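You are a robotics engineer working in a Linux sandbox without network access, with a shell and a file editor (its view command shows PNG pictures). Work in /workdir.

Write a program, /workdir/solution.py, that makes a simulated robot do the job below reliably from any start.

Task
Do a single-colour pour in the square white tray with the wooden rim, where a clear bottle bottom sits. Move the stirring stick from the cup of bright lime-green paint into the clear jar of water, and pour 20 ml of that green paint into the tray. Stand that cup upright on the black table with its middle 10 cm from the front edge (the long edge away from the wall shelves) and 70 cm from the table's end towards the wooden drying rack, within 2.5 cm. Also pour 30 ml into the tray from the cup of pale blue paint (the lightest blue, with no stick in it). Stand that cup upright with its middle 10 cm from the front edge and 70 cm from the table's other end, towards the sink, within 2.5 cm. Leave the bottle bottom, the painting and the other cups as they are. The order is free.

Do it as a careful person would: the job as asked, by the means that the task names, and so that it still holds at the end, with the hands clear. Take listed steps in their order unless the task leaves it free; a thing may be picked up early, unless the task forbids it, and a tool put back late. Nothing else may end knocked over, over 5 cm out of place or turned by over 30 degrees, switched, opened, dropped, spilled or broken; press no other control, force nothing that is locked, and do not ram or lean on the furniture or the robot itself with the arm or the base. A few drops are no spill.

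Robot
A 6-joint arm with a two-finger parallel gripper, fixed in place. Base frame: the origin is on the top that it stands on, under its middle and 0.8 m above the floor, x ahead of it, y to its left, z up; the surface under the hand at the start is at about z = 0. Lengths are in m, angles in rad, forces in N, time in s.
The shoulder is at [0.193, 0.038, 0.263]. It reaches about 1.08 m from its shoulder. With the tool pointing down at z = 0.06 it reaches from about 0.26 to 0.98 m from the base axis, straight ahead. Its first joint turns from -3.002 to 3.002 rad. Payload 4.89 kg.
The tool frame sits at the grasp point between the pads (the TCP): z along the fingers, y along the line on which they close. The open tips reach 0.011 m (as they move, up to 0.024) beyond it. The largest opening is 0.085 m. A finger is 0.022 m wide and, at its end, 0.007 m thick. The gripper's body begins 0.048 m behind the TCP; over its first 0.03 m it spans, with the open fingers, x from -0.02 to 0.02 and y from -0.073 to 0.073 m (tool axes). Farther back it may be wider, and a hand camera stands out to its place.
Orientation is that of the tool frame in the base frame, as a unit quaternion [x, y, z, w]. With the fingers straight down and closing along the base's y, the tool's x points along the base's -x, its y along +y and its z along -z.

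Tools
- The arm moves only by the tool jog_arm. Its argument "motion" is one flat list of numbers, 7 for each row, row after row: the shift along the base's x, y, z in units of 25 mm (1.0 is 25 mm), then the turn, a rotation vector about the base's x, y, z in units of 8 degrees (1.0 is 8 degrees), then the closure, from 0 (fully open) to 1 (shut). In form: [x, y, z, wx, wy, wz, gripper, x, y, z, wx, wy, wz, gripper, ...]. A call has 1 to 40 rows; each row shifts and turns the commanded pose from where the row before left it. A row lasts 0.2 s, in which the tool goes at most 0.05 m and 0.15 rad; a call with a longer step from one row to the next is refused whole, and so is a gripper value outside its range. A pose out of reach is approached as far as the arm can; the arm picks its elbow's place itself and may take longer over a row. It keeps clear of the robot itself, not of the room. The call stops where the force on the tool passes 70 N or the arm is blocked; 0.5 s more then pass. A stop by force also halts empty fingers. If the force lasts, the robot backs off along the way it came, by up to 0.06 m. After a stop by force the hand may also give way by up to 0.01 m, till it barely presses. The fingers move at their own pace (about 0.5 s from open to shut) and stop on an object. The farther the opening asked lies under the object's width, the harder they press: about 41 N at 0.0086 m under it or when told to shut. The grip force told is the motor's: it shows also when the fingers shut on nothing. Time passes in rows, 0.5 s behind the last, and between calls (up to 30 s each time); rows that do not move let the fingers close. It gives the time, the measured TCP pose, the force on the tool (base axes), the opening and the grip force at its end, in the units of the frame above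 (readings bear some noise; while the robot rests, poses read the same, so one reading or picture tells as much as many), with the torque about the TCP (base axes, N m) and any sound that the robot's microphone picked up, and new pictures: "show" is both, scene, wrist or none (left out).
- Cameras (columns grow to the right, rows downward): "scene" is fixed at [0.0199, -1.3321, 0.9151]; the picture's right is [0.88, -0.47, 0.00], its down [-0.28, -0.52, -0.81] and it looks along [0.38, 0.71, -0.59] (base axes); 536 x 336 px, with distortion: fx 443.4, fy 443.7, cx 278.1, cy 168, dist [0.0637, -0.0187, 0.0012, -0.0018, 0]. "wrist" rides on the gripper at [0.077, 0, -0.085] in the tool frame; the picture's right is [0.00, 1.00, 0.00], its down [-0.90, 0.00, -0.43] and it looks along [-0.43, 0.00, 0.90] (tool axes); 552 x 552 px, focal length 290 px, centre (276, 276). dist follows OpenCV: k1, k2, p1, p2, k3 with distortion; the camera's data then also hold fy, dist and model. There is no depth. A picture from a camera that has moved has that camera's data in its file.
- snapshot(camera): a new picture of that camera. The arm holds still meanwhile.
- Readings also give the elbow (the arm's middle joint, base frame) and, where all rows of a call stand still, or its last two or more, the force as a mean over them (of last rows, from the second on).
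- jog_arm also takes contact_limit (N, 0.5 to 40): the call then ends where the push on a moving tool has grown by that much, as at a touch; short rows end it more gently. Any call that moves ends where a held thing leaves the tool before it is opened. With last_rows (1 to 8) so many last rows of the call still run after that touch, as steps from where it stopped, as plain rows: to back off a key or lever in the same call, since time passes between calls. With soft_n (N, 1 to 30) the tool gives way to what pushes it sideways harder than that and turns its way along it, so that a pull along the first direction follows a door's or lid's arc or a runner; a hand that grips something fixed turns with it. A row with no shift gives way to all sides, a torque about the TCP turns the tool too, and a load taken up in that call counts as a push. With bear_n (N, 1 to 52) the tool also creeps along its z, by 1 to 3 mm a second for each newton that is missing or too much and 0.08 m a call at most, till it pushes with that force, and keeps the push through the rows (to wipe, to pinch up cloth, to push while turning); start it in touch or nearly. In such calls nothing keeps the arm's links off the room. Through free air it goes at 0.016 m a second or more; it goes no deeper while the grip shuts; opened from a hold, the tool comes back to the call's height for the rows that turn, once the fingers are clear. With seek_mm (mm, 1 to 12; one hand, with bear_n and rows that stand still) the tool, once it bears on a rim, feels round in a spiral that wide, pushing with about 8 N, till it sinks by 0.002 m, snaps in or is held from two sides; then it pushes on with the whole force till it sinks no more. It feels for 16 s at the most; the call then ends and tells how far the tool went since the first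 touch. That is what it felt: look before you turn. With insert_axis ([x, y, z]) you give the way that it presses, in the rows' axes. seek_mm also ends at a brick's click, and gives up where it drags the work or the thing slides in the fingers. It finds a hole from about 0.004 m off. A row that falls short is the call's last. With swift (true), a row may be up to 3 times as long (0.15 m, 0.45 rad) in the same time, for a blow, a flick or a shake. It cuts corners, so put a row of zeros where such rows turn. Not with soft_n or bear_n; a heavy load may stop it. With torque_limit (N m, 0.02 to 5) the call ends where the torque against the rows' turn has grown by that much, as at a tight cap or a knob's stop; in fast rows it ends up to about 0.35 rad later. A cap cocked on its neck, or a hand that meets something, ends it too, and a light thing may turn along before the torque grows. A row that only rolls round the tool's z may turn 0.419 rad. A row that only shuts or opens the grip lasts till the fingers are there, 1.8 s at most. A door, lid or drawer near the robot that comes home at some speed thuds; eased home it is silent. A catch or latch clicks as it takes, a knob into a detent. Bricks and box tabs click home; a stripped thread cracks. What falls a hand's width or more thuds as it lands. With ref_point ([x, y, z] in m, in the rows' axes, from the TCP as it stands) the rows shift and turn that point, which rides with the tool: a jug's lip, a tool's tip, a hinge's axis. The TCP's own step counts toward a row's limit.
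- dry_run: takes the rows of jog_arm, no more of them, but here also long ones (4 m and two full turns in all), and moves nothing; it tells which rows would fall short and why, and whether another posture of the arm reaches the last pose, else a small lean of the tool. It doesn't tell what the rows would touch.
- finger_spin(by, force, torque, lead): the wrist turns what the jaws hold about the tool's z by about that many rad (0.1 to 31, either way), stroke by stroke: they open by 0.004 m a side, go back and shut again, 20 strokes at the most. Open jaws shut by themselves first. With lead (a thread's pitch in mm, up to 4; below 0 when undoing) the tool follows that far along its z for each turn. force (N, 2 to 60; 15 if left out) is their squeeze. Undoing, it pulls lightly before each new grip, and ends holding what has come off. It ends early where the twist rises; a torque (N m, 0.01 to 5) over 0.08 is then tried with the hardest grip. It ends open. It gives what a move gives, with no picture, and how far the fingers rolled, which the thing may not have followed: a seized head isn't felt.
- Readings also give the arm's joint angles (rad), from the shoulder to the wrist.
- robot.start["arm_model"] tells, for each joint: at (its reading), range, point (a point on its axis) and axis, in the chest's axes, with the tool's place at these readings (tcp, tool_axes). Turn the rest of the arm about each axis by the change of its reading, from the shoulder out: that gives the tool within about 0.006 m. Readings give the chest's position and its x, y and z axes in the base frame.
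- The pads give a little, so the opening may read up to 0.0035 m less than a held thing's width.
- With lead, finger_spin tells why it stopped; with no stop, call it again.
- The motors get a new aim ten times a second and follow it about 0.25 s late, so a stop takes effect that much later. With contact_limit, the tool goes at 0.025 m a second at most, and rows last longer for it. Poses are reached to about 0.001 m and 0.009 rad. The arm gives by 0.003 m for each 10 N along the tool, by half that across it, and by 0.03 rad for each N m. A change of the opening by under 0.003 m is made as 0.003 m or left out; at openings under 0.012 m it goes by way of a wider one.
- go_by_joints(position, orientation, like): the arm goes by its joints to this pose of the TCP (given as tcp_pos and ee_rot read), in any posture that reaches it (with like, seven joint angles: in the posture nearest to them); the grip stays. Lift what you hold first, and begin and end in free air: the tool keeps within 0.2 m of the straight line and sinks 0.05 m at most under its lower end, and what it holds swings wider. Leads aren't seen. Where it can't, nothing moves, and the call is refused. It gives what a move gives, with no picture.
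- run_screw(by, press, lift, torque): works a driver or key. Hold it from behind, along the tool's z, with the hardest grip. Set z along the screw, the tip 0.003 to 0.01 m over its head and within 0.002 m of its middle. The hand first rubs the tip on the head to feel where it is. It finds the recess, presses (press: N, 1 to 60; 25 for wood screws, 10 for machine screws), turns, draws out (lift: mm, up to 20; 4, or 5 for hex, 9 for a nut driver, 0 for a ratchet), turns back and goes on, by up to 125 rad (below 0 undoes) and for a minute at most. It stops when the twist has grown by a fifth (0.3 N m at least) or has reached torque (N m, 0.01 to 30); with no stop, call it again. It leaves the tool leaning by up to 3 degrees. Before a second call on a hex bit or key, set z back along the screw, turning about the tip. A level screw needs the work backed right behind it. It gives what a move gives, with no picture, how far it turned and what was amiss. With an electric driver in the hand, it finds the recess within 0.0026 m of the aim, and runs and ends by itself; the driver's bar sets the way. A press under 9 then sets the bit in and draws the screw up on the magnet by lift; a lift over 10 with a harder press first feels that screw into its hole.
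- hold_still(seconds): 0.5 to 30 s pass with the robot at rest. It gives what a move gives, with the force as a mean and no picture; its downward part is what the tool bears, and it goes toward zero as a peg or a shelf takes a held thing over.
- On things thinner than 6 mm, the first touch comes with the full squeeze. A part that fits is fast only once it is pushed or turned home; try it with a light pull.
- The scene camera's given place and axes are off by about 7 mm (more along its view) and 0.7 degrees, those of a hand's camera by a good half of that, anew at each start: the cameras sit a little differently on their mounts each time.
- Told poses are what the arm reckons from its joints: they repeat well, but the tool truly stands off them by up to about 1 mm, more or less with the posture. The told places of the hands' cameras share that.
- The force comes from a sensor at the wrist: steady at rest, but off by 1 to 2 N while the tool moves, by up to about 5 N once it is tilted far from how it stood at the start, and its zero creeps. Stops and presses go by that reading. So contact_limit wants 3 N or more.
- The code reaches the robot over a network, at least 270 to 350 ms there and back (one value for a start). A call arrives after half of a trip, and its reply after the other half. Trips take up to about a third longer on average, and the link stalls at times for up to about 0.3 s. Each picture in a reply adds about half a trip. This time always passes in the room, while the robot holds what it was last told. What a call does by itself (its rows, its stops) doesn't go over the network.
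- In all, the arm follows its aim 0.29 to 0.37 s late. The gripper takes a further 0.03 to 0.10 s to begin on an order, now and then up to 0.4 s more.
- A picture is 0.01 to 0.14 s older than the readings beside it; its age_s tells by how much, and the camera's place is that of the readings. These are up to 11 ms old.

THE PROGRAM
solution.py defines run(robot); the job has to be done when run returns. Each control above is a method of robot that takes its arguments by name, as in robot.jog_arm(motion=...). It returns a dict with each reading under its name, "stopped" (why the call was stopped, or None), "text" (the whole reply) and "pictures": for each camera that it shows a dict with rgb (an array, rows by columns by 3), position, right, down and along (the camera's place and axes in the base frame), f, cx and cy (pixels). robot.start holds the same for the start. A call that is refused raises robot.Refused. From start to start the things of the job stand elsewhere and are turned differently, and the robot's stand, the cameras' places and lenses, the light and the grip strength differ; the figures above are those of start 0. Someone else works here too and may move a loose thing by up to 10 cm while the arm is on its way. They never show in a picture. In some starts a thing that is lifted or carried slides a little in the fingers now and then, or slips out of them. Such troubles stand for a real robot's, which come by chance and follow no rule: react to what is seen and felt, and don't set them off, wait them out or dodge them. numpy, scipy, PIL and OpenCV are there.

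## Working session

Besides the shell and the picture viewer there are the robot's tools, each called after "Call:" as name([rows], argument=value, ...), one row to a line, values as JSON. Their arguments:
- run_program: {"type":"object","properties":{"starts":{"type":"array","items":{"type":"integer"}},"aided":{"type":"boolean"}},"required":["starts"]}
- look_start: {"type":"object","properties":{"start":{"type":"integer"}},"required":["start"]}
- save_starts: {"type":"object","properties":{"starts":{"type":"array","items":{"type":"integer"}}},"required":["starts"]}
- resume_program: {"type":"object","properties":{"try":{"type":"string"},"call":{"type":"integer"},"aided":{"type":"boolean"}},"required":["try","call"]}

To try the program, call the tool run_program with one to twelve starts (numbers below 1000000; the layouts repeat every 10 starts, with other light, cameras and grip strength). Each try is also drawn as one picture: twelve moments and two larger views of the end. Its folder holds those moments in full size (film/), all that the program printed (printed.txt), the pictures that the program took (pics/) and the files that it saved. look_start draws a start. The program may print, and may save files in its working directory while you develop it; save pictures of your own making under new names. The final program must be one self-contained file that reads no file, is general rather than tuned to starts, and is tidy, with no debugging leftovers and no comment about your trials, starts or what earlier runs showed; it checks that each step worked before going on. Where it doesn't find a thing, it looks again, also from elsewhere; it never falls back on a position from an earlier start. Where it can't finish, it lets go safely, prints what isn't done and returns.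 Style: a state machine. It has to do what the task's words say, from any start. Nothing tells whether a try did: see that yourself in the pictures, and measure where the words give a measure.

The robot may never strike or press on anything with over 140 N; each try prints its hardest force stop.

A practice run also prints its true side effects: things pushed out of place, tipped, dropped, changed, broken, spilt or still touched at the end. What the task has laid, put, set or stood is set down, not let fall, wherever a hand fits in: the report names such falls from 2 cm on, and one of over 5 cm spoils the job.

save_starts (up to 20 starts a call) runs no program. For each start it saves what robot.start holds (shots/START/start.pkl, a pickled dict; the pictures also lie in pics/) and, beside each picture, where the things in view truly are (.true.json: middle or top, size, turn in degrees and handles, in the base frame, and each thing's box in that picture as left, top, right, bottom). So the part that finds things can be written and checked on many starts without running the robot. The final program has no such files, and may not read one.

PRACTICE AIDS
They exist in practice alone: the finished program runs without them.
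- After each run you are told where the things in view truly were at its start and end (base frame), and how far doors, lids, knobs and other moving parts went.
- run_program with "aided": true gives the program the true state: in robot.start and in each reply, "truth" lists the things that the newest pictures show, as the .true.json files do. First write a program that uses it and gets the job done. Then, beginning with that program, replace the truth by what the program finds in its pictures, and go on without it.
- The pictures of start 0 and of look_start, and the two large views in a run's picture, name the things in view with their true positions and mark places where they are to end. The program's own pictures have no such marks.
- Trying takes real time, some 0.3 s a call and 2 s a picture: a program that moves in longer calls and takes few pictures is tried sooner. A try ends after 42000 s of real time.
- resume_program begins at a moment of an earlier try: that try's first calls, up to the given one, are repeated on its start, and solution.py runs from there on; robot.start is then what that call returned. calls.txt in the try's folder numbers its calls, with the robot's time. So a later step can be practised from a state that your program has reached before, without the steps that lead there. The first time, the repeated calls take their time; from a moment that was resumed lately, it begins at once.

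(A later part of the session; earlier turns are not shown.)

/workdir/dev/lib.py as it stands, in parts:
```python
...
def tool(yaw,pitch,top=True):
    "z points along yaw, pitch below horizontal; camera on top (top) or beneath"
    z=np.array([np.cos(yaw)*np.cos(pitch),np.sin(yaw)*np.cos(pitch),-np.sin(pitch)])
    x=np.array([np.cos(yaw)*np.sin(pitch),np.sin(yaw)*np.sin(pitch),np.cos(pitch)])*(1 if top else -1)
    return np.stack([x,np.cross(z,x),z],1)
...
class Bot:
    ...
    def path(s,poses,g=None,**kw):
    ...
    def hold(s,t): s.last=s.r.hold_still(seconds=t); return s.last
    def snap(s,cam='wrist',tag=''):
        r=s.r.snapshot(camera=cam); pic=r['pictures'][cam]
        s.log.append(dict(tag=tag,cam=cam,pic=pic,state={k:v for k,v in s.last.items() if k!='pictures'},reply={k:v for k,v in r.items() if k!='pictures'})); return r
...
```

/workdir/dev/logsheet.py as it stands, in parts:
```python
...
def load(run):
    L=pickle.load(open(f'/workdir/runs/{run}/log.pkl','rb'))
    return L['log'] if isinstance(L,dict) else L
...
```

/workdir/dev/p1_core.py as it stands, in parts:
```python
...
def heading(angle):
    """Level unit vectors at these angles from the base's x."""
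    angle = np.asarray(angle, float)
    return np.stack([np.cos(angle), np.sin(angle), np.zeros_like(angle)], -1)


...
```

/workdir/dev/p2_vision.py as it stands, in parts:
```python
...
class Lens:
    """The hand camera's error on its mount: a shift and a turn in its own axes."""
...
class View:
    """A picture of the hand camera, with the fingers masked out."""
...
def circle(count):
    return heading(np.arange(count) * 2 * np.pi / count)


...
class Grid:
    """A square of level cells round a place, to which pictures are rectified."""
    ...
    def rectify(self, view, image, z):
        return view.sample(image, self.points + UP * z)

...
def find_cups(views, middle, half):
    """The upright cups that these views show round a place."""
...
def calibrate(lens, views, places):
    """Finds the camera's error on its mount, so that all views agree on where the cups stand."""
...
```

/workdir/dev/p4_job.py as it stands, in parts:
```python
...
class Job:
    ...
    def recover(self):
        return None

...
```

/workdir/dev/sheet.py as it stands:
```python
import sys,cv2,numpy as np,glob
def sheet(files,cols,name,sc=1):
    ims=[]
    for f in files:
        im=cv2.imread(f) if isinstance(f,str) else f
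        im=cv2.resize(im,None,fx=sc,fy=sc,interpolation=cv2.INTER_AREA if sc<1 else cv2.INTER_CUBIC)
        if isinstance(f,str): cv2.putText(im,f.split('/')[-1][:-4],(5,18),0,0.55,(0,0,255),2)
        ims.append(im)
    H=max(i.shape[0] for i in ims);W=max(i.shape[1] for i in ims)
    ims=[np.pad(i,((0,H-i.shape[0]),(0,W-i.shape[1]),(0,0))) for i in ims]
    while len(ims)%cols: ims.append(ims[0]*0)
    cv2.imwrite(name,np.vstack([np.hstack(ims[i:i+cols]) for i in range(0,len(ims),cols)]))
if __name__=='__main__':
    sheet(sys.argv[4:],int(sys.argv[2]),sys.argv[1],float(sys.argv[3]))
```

```bash
cd /workdir; wc -l dev/p*.py; head -32 runs/011_start1/printed.txt; ls runs/011_start1/pics | tr '\n' ' ' | cut -c1-600; ls runs/011_start1/pics | wc -l; cat runs/011_start1/pics/$(ls runs/011_start1/pics | grep json | tail -1)
```

```text
  414 dev/p1_core.py
  509 dev/p2_vision.py
  212 dev/p3_scene.py
  399 dev/p4_job.py
 1534 total
  stick again None
  stick again None
  stick again None
  stick again None
  stick again None
  stick again None
  stick again [ 2.013e-01 -2.000e-04  3.000e-04  2.700e-03]
  held stick 0.002 [ 0.3543 -0.0054  0.     -0.0073  0.0428  0.      0.0961]
  held stick 0.002 [ 0.3826  0.0021  0.      0.0127 -0.0461  0.      0.116 ]
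  jar again [-0.004 -0.002  0.   ]
  held stick 0.002 [ 0.3687  0.0082  0.     -0.004   0.0022 -0.      0.1098]
  jar again [0.002 0.002 0.   ]
  stick in jar Stick(top=array([ 0.49056142, -0.35227783,  0.09242123]), down=array([-0.60030136,  0.19504974, -0.77562483]), score=0.5620840787887573)
  cup again [-5.85960198e-05  2.63987832e-05  0.00000000e+00] yaw -14.87471481844751 [ 0.64278761  0.         -0.76604444]
  grip 0.0632 6.5
  grip 0.062 18.0
  held cup 0.062 18.0 [0.7 1.2 0.6]
  held cup 0.062 17.4 [ 0.7 -0.9 -3.9]
  held cup 0.062 17.7 [-0.1  0.1  0.1]
  tray Tray(place=array([ 0.55244829, -0.51269952,  0.        ]), yaw=np.float64(0.7853981633974483))
  pour [ 0.46444829 -0.51269952  0.        ] -180.0 [-0.0622254  0.0622254  0.       ]
  held cup 0.062 17.4 [-0.5  0.3 -0.3]
    248.0 tilt 48.0 volume 0.0 flow 0.00
    249.8 tilt 51.0 volume 0.0 flow 0.00
    251.5 tilt 54.0 volume 0.0 flow 0.00
    253.3 tilt 57.0 volume 0.0 flow 0.00
    255.0 tilt 58.5 volume 0.0 flow 0.00
    256.8 tilt 60.0 volume 0.0 flow 0.00
    258.5 tilt 61.5 volume 0.0 flow 0.00
    260.3 tilt 63.0 volume 0.0 flow 0.00
    262.1 tilt 64.5 volume 0.0 flow 0.00
    263.9 tilt 66.0 volume 0.0 flow 0.00
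000_scene.json 000_scene.png 000_wrist.json 000_wrist.png 002_wrist.json 002_wrist.png 005_wrist.json 005_wrist.png 007_wrist.json 007_wrist.png 010_wrist.json 010_wrist.png 012_wrist.json 012_wrist.png 016_wrist.json 016_wrist.png 018_wrist.json 018_wrist.png 021_wrist.json 021_wrist.png 023_wrist.json 023_wrist.png 026_wrist.json 026_wrist.png 028_wrist.json 028_wrist.png 033_wrist.json 033_wrist.png 035_wrist.json 035_wrist.png 038_wrist.json 038_wrist.png 043_wrist.json 043_wrist.png 046_wrist.json 046_wrist.png 048_wrist.json 048_wrist.png 052_wrist.json 052_wrist.png 055_wrist.json 055_w
216
{"position": [0.6703, -0.7493, 0.2747], "right": [-0.9913, 0.1315, 0.0011], "down": [0.127, 0.9591, -0.2532], "along": [-0.0344, -0.2508, -0.9674], "f": 290.0, "cx": 276.0, "cy": 276.0, "age_s": 0.045}
```

View /workdir/runs/011_start1/film.png

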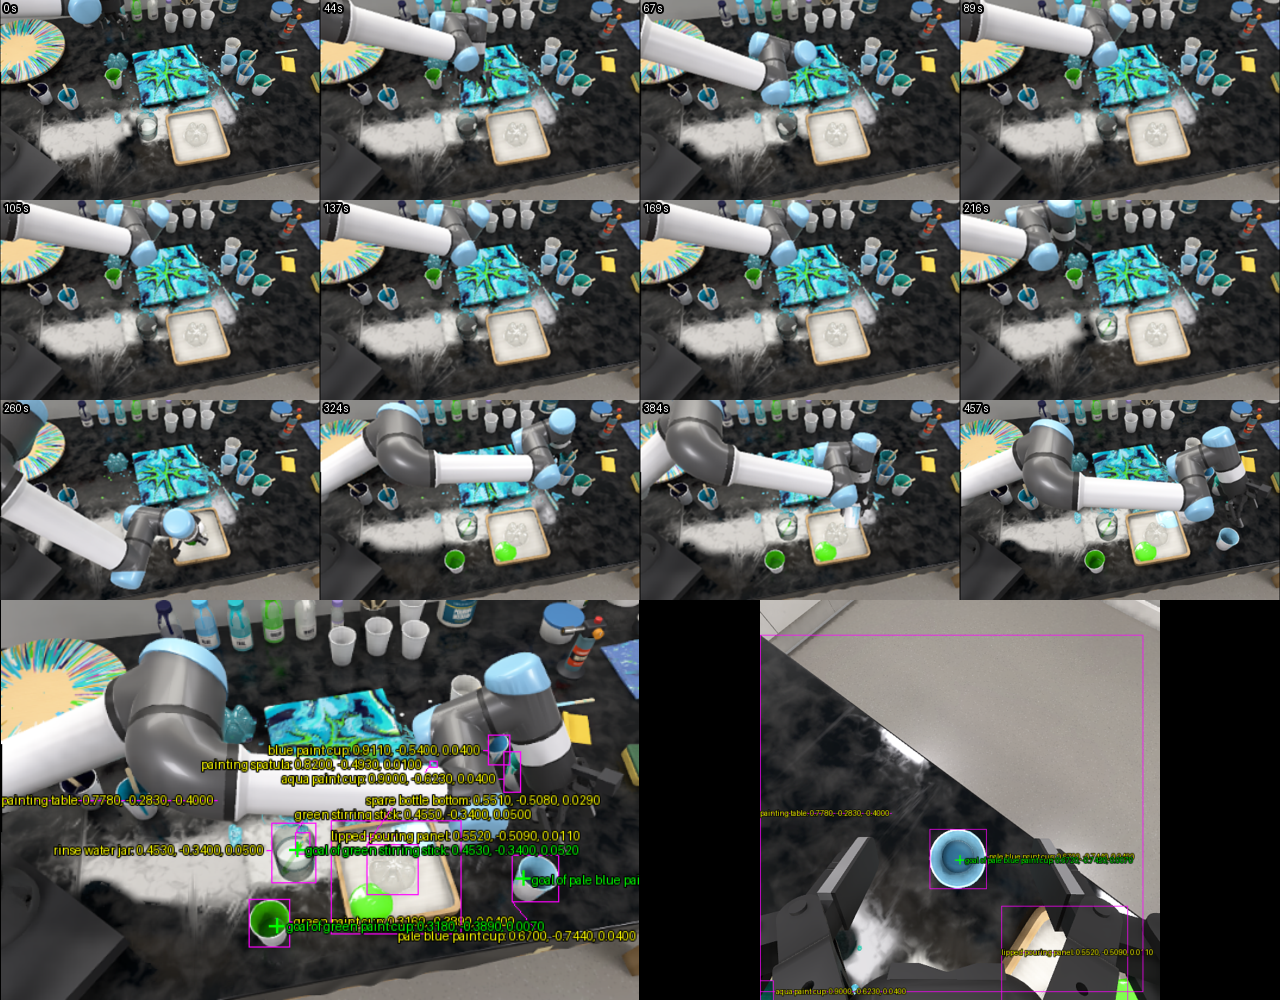

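```bash
cd /workdir
cat > dev/rp.py <<'E'
import sys,glob,json,cv2,numpy as np,os
sys.path.insert(0,'/workdir/dev')
from sheet import sheet
def files(run): return sorted(glob.glob(glob.glob(f'/workdir/runs/{run}*')[0]+'/pics/*_wrist.png'))
def pic(f):
    p=json.load(open(f[:-4]+'.json')); p={k:np.array(v) if isinstance(v,list) else v for k,v in p.items()}; p['rgb']=cv2.imread(f)[...,::-1].copy(); p['n']=int(os.path.basename(f)[:3]); return p
def pics(run): return {p['n']:p for p in map(pic,files(run))}
def show(run,ns,cols,sc,crop=None):
    P=pics(run); ims=[]
    for n in (ns or P):
        if n in P:
            im=P[n]['rgb'][...,::-1].copy()
            if crop: im=im[crop[1]:crop[3],crop[0]:crop[2]].copy()
            cv2.putText(im,str(n),(5,25),0,0.9,(0,0,255),2); ims.append(im)
    sheet(ims,cols,'/workdir/pics/a.png',sc)
if __name__=='__main__':
    a=sys.argv
    if len(a)==2: print(list(pics(a[1])))
    else: show(a[1],eval(a[2]),int(a[3]),float(a[4]),eval(a[5]) if len(a)>5 else None)
E
python dev/rp.py 011; python dev/rp.py 011 '[151,155,158,211,213,221,231,235]' 4 0.8
```

```text
[0, 2, 5, 7, 10, 12, 16, 18, 21, 23, 26, 28, 33, 35, 38, 43, 46, 48, 52, 55, 58, 62, 64, 67, 71, 73, 76, 79, 82, 84, 88, 92, 95, 97, 105, 107, 109, 112, 114, 118, 121, 123, 125, 129, 131, 133, 135, 137, 139, 141, 144, 146, 148, 150, 152, 154, 156, 158, 161, 163, 165, 167, 169, 171, 173, 175, 179, 182, 185, 190, 193, 195, 197, 202, 204, 206, 210, 213, 215, 217, 219, 221, 223, 226, 228, 230, 232, 234, 236, 238, 240, 242, 244, 246, 248, 251, 253, 255, 257, 259, 261, 263, 265, 268, 272, 275, 281]
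```

```bash
cd /workdir; python dev/rp.py 011 '[165,173,179,240,242,255,265,268]' 4 0.8; cp pics/a.png pics/b.png;  python dev/rp.py 011 '[43,92,95,97,105,121,123,202]' 4 0.8
```

```text
(no output)
```

View /workdir/pics/b.png

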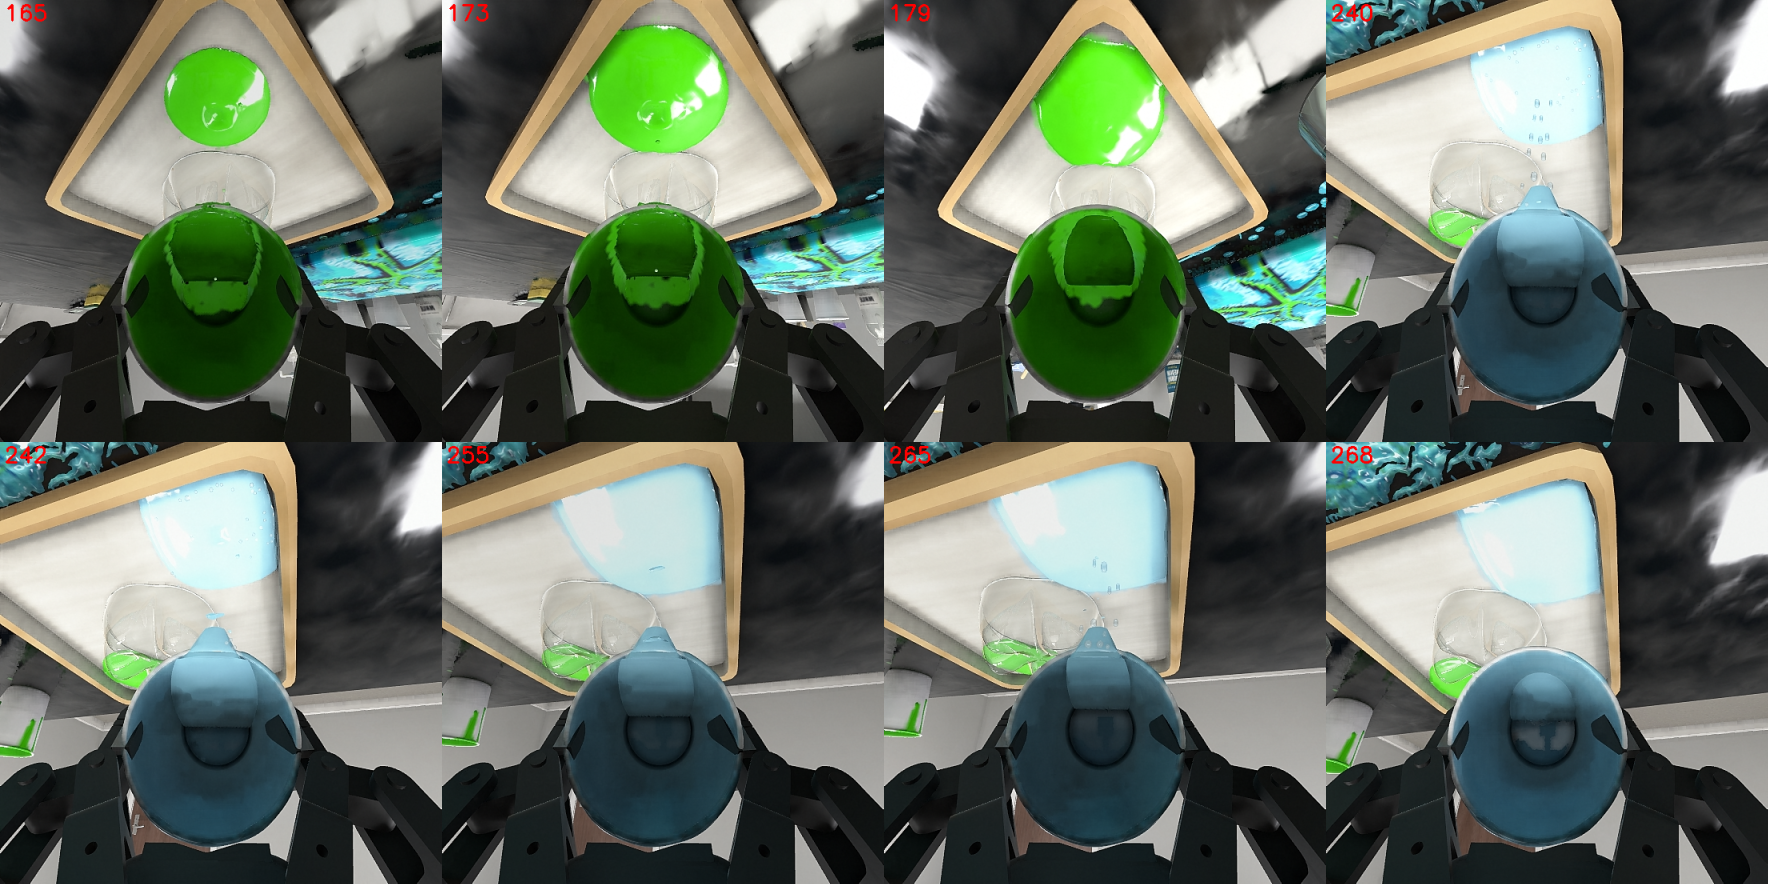

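View /workdir/pics/a.png

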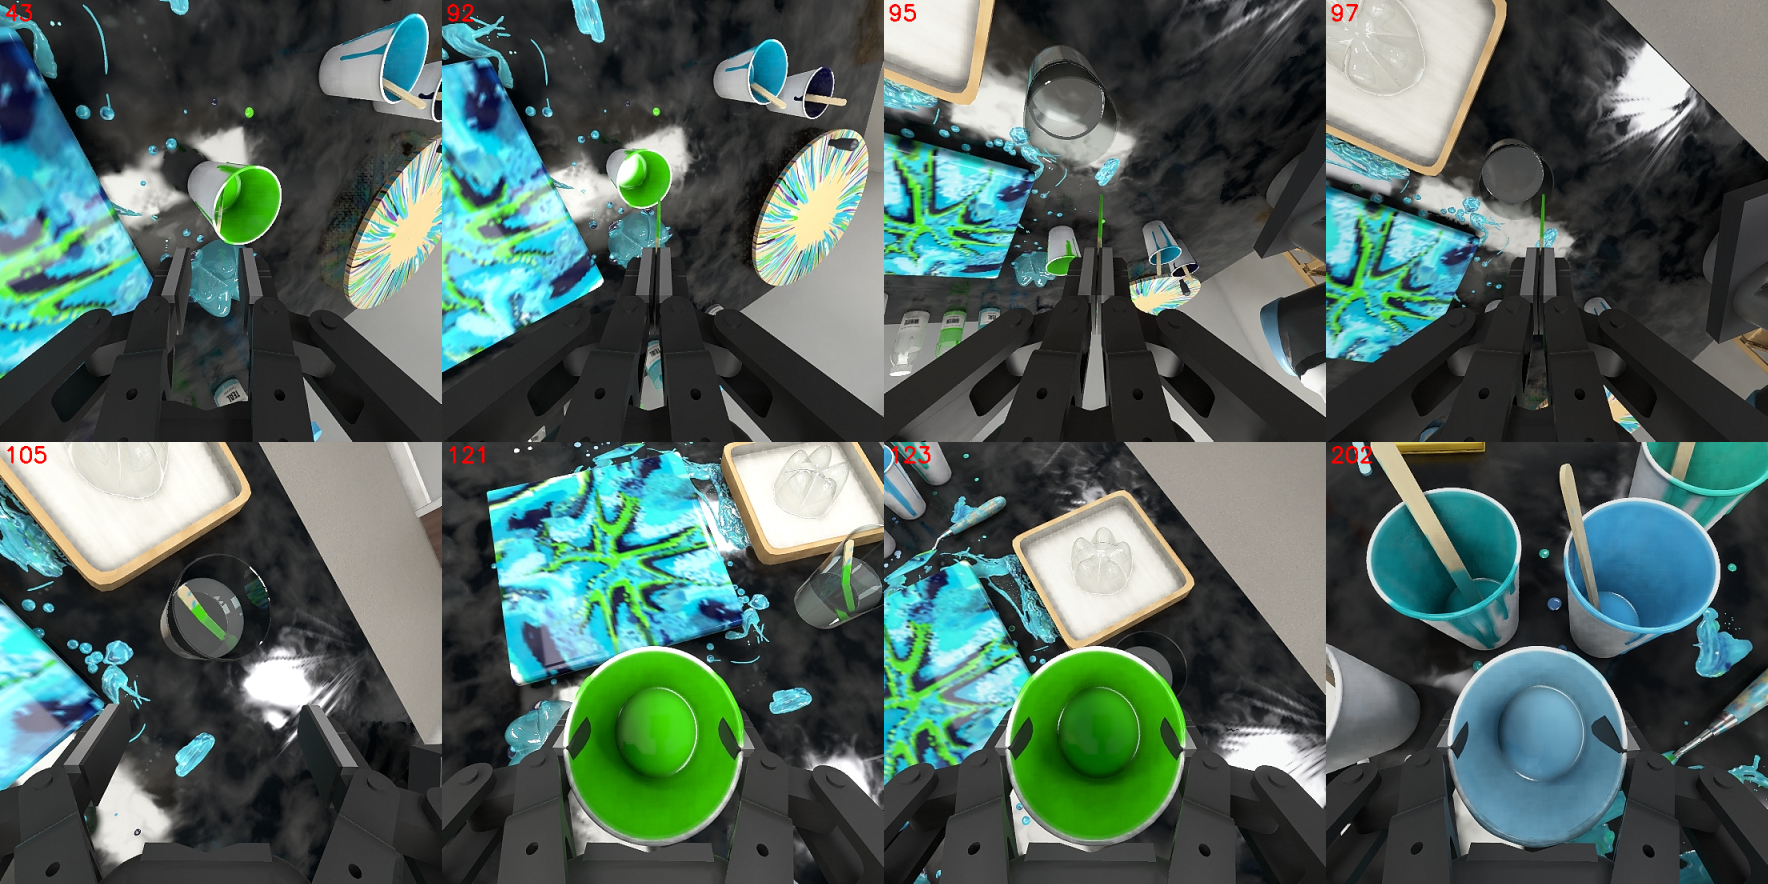

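```bash
cd /workdir
grep -n "" runs/011_start1/calls.txt | sed -n '100,108p;150,158p;172,180p;232,240p' | cut -c1-150
cat > dev/dump.py <<'E'
import sys
sys.path.insert(0,'/workdir/dev')
from lib import *
D=np.radians
def run(robot):
    b=Bot(robot); b.g=0.33
    R=b.R; yaw=np.arctan2(R[1,2],R[0,2]); f=np.array([np.cos(yaw),np.sin(yaw),0])
    lip_t=tool(yaw,D(50)).T@(f*0.034+[0,0,0.021]); lip=b.p+R@lip_t
    def P(t):
        Rt=tool(yaw,D(50+t)); return np.array([lip[0],lip[1],lip[2]-(lip[2]-0.11)*min(1,t/60)])-Rt@lip_t,Rt
    b.path([P(x) for x in list(np.linspace(0,60,15)[1:])+list(np.linspace(60,112,60)[1:])])
    b.hold(25); b.snap()
E
cp dev/dump.py solution.py
```

```text
100:100 246.8 s jog_arm
101:101 248.0 s jog_arm
102:102 248.4 s snapshot
103:103 249.8 s jog_arm
104:104 250.1 s snapshot
105:105 251.5 s jog_arm
106:106 251.9 s snapshot
107:107 253.3 s jog_arm
108:108 253.7 s snapshot
150:150 297.7 s jog_arm
151:151 299.9 s jog_arm
152:152 300.3 s snapshot
153:153 307.9 s jog_arm
154:154 308.2 s snapshot
155:155 311.9 s jog_arm
156:156 315.1 s jog_arm
157:157 316.5 s jog_arm
158:158 319.2 s jog_arm
172:172 353.9 s jog_arm
173:173 354.3 s snapshot
174:174 364.0 s jog_arm
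175:175 366.4 s jog_arm
176:176 366.7 s snapshot
177:177 371.8 s jog_arm
178:178 373.0 s jog_arm
179:179 373.4 s snapshot
180:180 374.8 s jog_arm
232:232 423.7 s snapshot
233:233 428.1 s jog_arm
234:234 430.3 s jog_arm
235:235 430.7 s snapshot
236:236 440.2 s jog_arm
237:237 442.4 s jog_arm
238:238 442.7 s snapshot
239:239 446.4 s jog_arm
240:240 449.8 s jog_arm
```

```bash
cd /workdir; sed -n '86,99p;141,152p' runs/011_start1/calls.txt | tr '\n' ';'
```

```text
86 216.3 s jog_arm;87 216.6 s snapshot;88 220.1 s jog_arm;89 220.4 s snapshot;90 223.7 s jog_arm;91 225.1 s jog_arm;92 226.5 s jog_arm;93 226.8 s snapshot;94 231.2 s jog_arm;95 231.5 s snapshot;96 235.0 s jog_arm;97 235.4 s snapshot;98 241.3 s jog_arm;99 241.7 s snapshot;141 283.4 s jog_arm;142 283.8 s snapshot;143 285.1 s jog_arm;144 285.5 s snapshot;145 286.9 s jog_arm;146 287.3 s snapshot;147 290.1 s jog_arm;148 293.0 s hold_still;149 293.4 s snapshot;150 297.7 s jog_arm;151 299.9 s jog_arm;152 300.3 s snapshot;
```

Call:
resume_program(try="011_start1", call=173)

```text
start 1: the program ran to its end; ended at 398 s after 4 calls; force stops 0; side effects: cup pale blue tipped; spilled 50 ml or g; cup pale blue is still touched; something was spilt; picture: runs/012_start1/film.png
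truly, at the start (base frame, m): green stirring stick middle [0.569, -0.086, 0.053], turned -60.0 degrees; rinse water jar middle [0.453, -0.34, 0.05], turned 50.0 degrees; green paint cup middle [0.563, -0.076, 0.04], turned -45.0 degrees; lipped pouring panel middle [0.552, -0.509, 0.011], turned -45.0 degrees; painting table middle [0.778, -0.283, -0.4], turned -45.0 degrees; pale blue paint cup middle [0.924, -0.451, 0.04], turned -45.0 degrees; painted bottle bottom middle [0.662, 0.003, 0.023], turned -28.0 degrees; wet painting middle [0.747, -0.242, 0.015], turned -43.0 degrees; turquoise stirring stick middle [0.381, 0.017, 0.053], turned 58.0 degrees; turquoise paint cup middle [0.375, 0.007, 0.04], turned -45.0 degrees; navy stirring stick middle [0.326, 0.128, 0.053], turned 105.0 degrees; navy paint cup middle [0.329, 0.117, 0.04], turned -45.0 degrees
truly, at the end (base frame, m): green stirring stick middle [0.455, -0.34, 0.05], turned -39.0 degrees; rinse water jar middle [0.453, -0.34, 0.05], turned 50.0 degrees; green paint cup middle [0.316, -0.389, 0.04], turned 38.0 degrees; lipped pouring panel middle [0.552, -0.509, 0.011], turned -45.0 degrees; painting table middle [0.778, -0.283, -0.4], turned -45.0 degrees; pale blue paint cup middle [0.489, -0.279, 0.155], turned 59.0 degrees; wet painting middle [0.747, -0.242, 0.015], turned -43.0 degrees; turquoise paint cup middle [0.375, 0.007, 0.04], turned -45.0 degrees; turquoise stirring stick middle [0.381, 0.017, 0.053], turned 58.0 degrees; painted bottle bottom middle [0.662, 0.003, 0.023], turned -28.0 degrees; painting spatula middle [0.82, -0.493, 0.01], turned -124.0 degrees
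```

Call:
resume_program(try="011_start1", call=238)

```text
start 1: the program ran to its end; ended at 480 s after 4 calls; force stops 0; side effects: cup pale blue tipped; cup pale blue is still touched; picture: runs/013_start1/film.png
truly, at the start (base frame, m): green stirring stick middle [0.569, -0.086, 0.053], turned -60.0 degrees; rinse water jar middle [0.453, -0.34, 0.05], turned 50.0 degrees; green paint cup middle [0.563, -0.076, 0.04], turned -45.0 degrees; lipped pouring panel middle [0.552, -0.509, 0.011], turned -45.0 degrees; painting table middle [0.778, -0.283, -0.4], turned -45.0 degrees; pale blue paint cup middle [0.924, -0.451, 0.04], turned -45.0 degrees; painted bottle bottom middle [0.662, 0.003, 0.023], turned -28.0 degrees; wet painting middle [0.747, -0.242, 0.015], turned -43.0 degrees; turquoise stirring stick middle [0.381, 0.017, 0.053], turned 58.0 degrees; turquoise paint cup middle [0.375, 0.007, 0.04], turned -45.0 degrees; navy stirring stick middle [0.326, 0.128, 0.053], turned 105.0 degrees; navy paint cup middle [0.329, 0.117, 0.04], turned -45.0 degrees
truly, at the end (base frame, m): rinse water jar middle [0.453, -0.34, 0.05], turned 50.0 degrees; green paint cup middle [0.316, -0.389, 0.04], turned 38.0 degrees; lipped pouring panel middle [0.552, -0.509, 0.011], turned -45.0 degrees; painting table middle [0.778, -0.283, -0.4], turned -45.0 degrees; pale blue paint cup middle [0.651, -0.713, 0.152], turned -69.0 degrees; spare bottle bottom middle [0.551, -0.508, 0.029], turned -45.0 degrees; painting spatula middle [0.82, -0.493, 0.01], turned -124.0 degrees; aqua paint cup middle [0.9, -0.623, 0.04], turned -45.0 degrees; blue paint cup middle [0.911, -0.54, 0.04], turned -45.0 degrees; blue stirring stick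 middle [0.928, -0.533, 0.056], turned 10.0 degrees; teal paint cup middle [0.996, -0.51, 0.04], turned -45.0 degrees; teal stirring stick middle [1.006, -0.517, 0.053], turned -32.0 degrees
```

```bash
cd /workdir; ls runs/012*/pics runs/013*/pics; python - <<'E'
import sys;sys.path.insert(0,'dev')
from rp import *
sheet([files('012')[-1],files('013')[-1],glob.glob('runs/013*/film/*')and sorted(glob.glob('runs/013*/film/*'))[-1]],3,'pics/a.png',1)
import numpy as np
def cap(t,rb=.0235,rt=.033,h=.078):
    z=(np.arange(400)+.5)/400*h; r=rb+(rt-rb)*z/h; t=np.radians(t)
    x0=rt-(h-z)/np.tan(t)   # liquid where x>x0
    c=np.clip(x0/r,-1,1); return (r*r*(np.arccos(c)-c*np.sqrt(1-c*c))).sum()*h/400*1e6
for t in (45,50,55,60,63,66,68,70,72,74,76,78.6,80,82,85): print(t,round(cap(t),1),end='; ')
E
```

```text
runs/012_start1/pics:
207_wrist.json
207_wrist.png
213_wrist.json
213_wrist.png

runs/013_start1/pics:
278_wrist.json
278_wrist.png
283_wrist.json
283_wrist.png
45 102.4; 50 87.7; 55 70.8; 60 53.1; 63 43.1; 66 33.8; 68 28.0; 70 22.7; 72 17.7; 74 13.1; 76 9.0; 78.6 4.6; 80 2.6; 82 0.5; 85 0.0; 
```

View /workdir/pics/a.png

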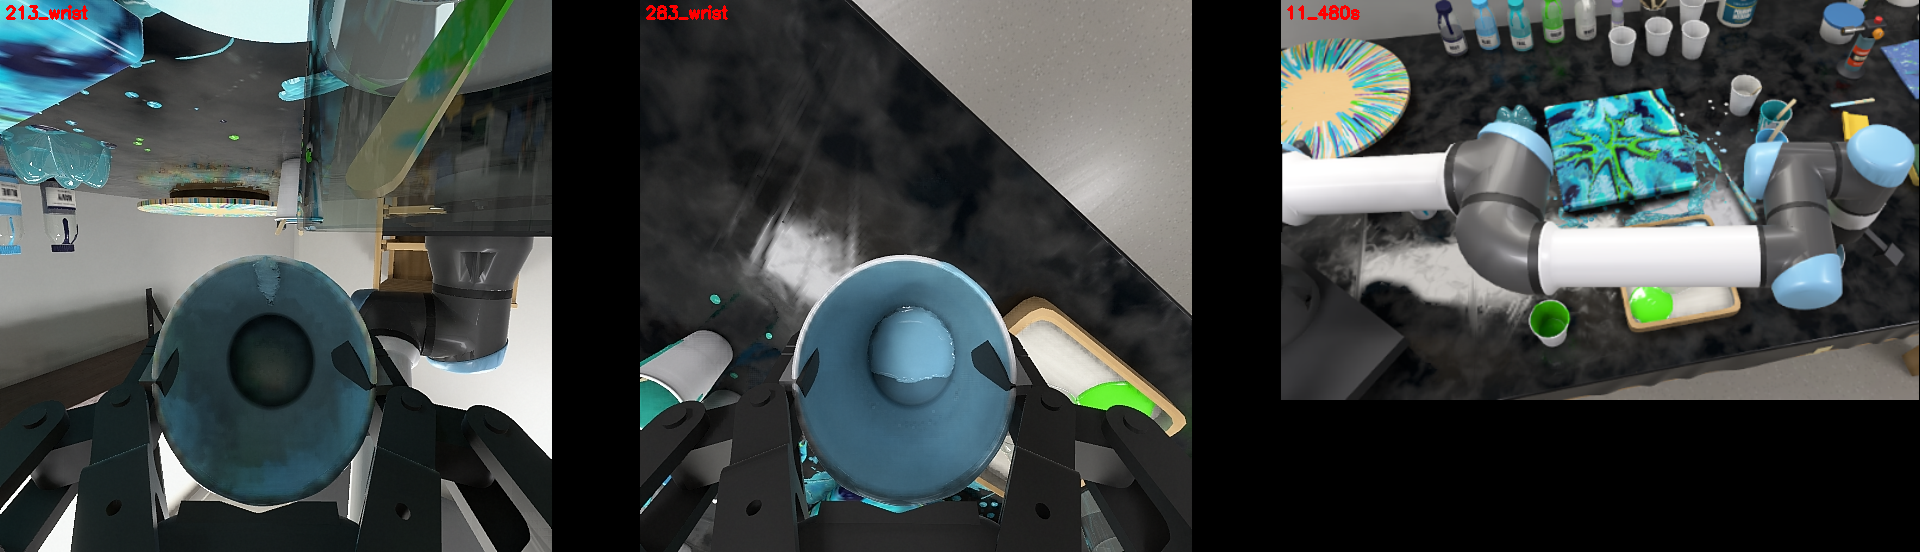

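```bash
cd /workdir; python dev/rp.py 011 '[213,228,234,236,238,240,242,244,248,253,259,265,268,272]' 7 0.85 '(130,0,430,520)'
```

```text
(no output)
```

View /workdir/pics/a.png

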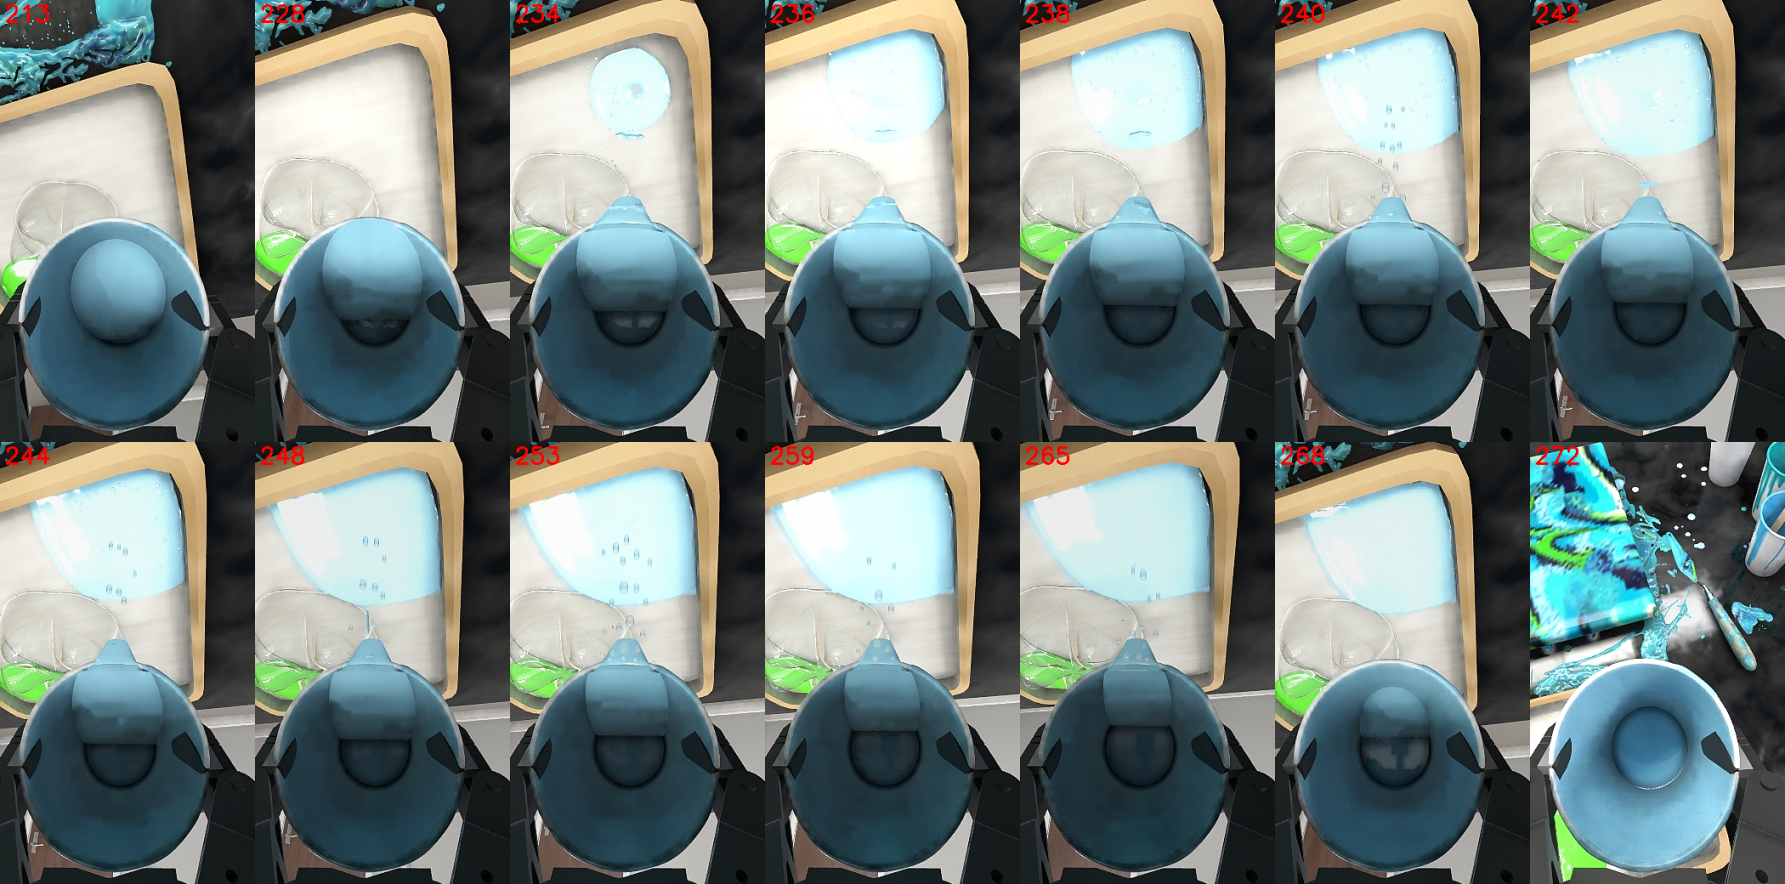

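Call:
resume_program(try="011_start1", call=95)

```text
start 1: the program ran to its end; ended at 275 s after 4 calls; force stops 0; side effects: cup green tipped; spilled 44 ml or g; cup green is still touched; something was spilt; picture: runs/014_start1/film.png
truly, at the start (base frame, m): green stirring stick middle [0.569, -0.086, 0.053], turned -60.0 degrees; rinse water jar middle [0.453, -0.34, 0.05], turned 50.0 degrees; green paint cup middle [0.563, -0.076, 0.04], turned -45.0 degrees; lipped pouring panel middle [0.552, -0.509, 0.011], turned -45.0 degrees; painting table middle [0.778, -0.283, -0.4], turned -45.0 degrees; pale blue paint cup middle [0.924, -0.451, 0.04], turned -45.0 degrees; painted bottle bottom middle [0.662, 0.003, 0.023], turned -28.0 degrees; wet painting middle [0.747, -0.242, 0.015], turned -43.0 degrees; turquoise stirring stick middle [0.381, 0.017, 0.053], turned 58.0 degrees; turquoise paint cup middle [0.375, 0.007, 0.04], turned -45.0 degrees; navy stirring stick middle [0.326, 0.128, 0.053], turned 105.0 degrees; navy paint cup middle [0.329, 0.117, 0.04], turned -45.0 degrees
truly, at the end (base frame, m): green stirring stick middle [0.455, -0.34, 0.05], turned -39.0 degrees; rinse water jar middle [0.453, -0.34, 0.05], turned 50.0 degrees; green paint cup middle [0.571, -0.086, 0.156], turned 84.0 degrees; lipped pouring panel middle [0.552, -0.509, 0.011], turned -45.0 degrees; painting table middle [0.778, -0.283, -0.4], turned -45.0 degrees; pale blue paint cup middle [0.924, -0.451, 0.04], turned -45.0 degrees; painted bottle bottom middle [0.662, 0.003, 0.023], turned -28.0 degrees; turquoise stirring stick middle [0.381, 0.017, 0.053], turned 58.0 degrees; wet painting middle [0.747, -0.242, 0.015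], turned -43.0 degrees; turquoise paint cup middle [0.375, 0.007, 0.04], turned -45.0 degrees; navy paint cup middle [0.329, 0.117, 0.04], turned -45.0 degrees; navy stirring stick middle [0.326, 0.128, 0.053], turned 105.0 degrees; spare bottle bottom middle [0.551, -0.508, 0.029], turned -45.0 degrees; teal paint bottle cap middle [0.904, 0.175, 0.131], turned -53.0 degrees; teal paint bottle middle [0.904, 0.175, 0.068], turned -53.0 degrees; clean cup middle [1.011, -0.077, 0.04], turned -45.0 degrees
```

Call:
resume_program(try="011_start1", call=154)

```text
start 1: the program ran to its end; ended at 352 s after 4 calls; force stops 0; side effects: cup green tipped; spilled 25 ml or g; cup green is still touched; something was spilt; picture: runs/015_start1/film.png
truly, at the start (base frame, m): green stirring stick middle [0.569, -0.086, 0.053], turned -60.0 degrees; rinse water jar middle [0.453, -0.34, 0.05], turned 50.0 degrees; green paint cup middle [0.563, -0.076, 0.04], turned -45.0 degrees; lipped pouring panel middle [0.552, -0.509, 0.011], turned -45.0 degrees; painting table middle [0.778, -0.283, -0.4], turned -45.0 degrees; pale blue paint cup middle [0.924, -0.451, 0.04], turned -45.0 degrees; painted bottle bottom middle [0.662, 0.003, 0.023], turned -28.0 degrees; wet painting middle [0.747, -0.242, 0.015], turned -43.0 degrees; turquoise stirring stick middle [0.381, 0.017, 0.053], turned 58.0 degrees; turquoise paint cup middle [0.375, 0.007, 0.04], turned -45.0 degrees; navy stirring stick middle [0.326, 0.128, 0.053], turned 105.0 degrees; navy paint cup middle [0.329, 0.117, 0.04], turned -45.0 degrees
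truly, at the end (base frame, m): green stirring stick middle [0.455, -0.34, 0.05], turned -39.0 degrees; rinse water jar middle [0.453, -0.34, 0.05], turned 50.0 degrees; green paint cup middle [0.322, -0.386, 0.156], turned 166.0 degrees; lipped pouring panel middle [0.552, -0.509, 0.011], turned -45.0 degrees; painting table middle [0.778, -0.283, -0.4], turned -45.0 degrees; pale blue paint cup middle [0.924, -0.451, 0.04], turned -45.0 degrees; spare bottle bottom middle [0.551, -0.508, 0.029], turned -45.0 degrees; turquoise paint cup middle [0.375, 0.007, 0.04], turned -45.0 degrees; turquoise stirring stick middle [0.381, 0.017, 0.053], turned 58.0 degrees; wet painting middle [0.747, -0.242, 0.015], turned -43.0 degrees
```

```bash
cd /workdir
cat > /tmp/a.py <<'E'
import sys;sys.path.insert(0,'/workdir/dev')
from rp import *
from p2_vision import *
err=pickle.load(open('/workdir/dev/lens.pkl','rb')) if 0 else None
P=pics('011'); lens=Lens()
V=[View(P[n],lens) for n in (2,5,7,10,12,16,18,21,23)]
cups=find_cups(V[:5],np.array([.6,-.25]),.7); calibrate(lens,V,[c.place for c in cups]); print(lens.error*1000)
c=np.array([.552,-.509,0]); ims=[]; ims2=[]
for n,sg in ((173,-1),(179,-1),(232,1),(234,1),(236,1),(240,1),(248,1),(265,1),(268,1)):
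    v=View(P[n],lens,.062); g=Grid(c+[sg*.07,0,0],.1,.001)
    rgb=g.rectify(v,v.rgb,.008); im=rgb[...,::-1].astype(np.uint8).copy()
    def px(p): return tuple(int(round(x)) for x in (p[:2]-g.points[0,0,:2])/g.cell)
    for half in (.1,):
        pts=np.array([px(c+half*2**.5*heading(k*np.pi/2)) for k in range(4)]); cv2.polylines(im,[pts],True,(0,0,255),1)
    cv2.circle(im,px(c),46,(0,0,255),1); ims.append(im)
    d=rgb[...,2]-rgb[...,0]; ims2.append(cv2.applyColorMap(np.clip(128+d*5,0,255).astype(np.uint8),cv2.COLORMAP_JET))
    print(n,rgb[100,118].round(),rgb[40,70].round(),rgb[160,70].round())
sheet(ims+ims2,9,'/workdir/pics/a.png',1.05)
E
python /tmp/a.py
```

```text
[ 2.60822653  0.18140605  3.3381584  -5.01304834  1.0564181  -5.91547403]
173 [118. 253.  70.] [28. 20. 11.] [46. 45. 43.]
179 [125. 249.  83.] [15. 16. 16.] [255. 255. 251.]
232 [243. 246. 240.] [233. 232. 223.] [238. 236. 225.]
234 [232. 253. 252.] [233. 230. 223.] [240. 238. 228.]
236 [243. 254. 253.] [246. 245. 236.] [255. 254. 244.]
240 [187. 234. 246.] [231. 229. 221.] [240. 238. 228.]
248 [216. 238. 236.] [214. 213. 206.] [226. 224. 215.]
265 [210. 238. 237.] [208. 207. 199.] [222. 219. 209.]
268 [222. 241. 240.] [223. 222. 214.] [228. 226. 217.]
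```

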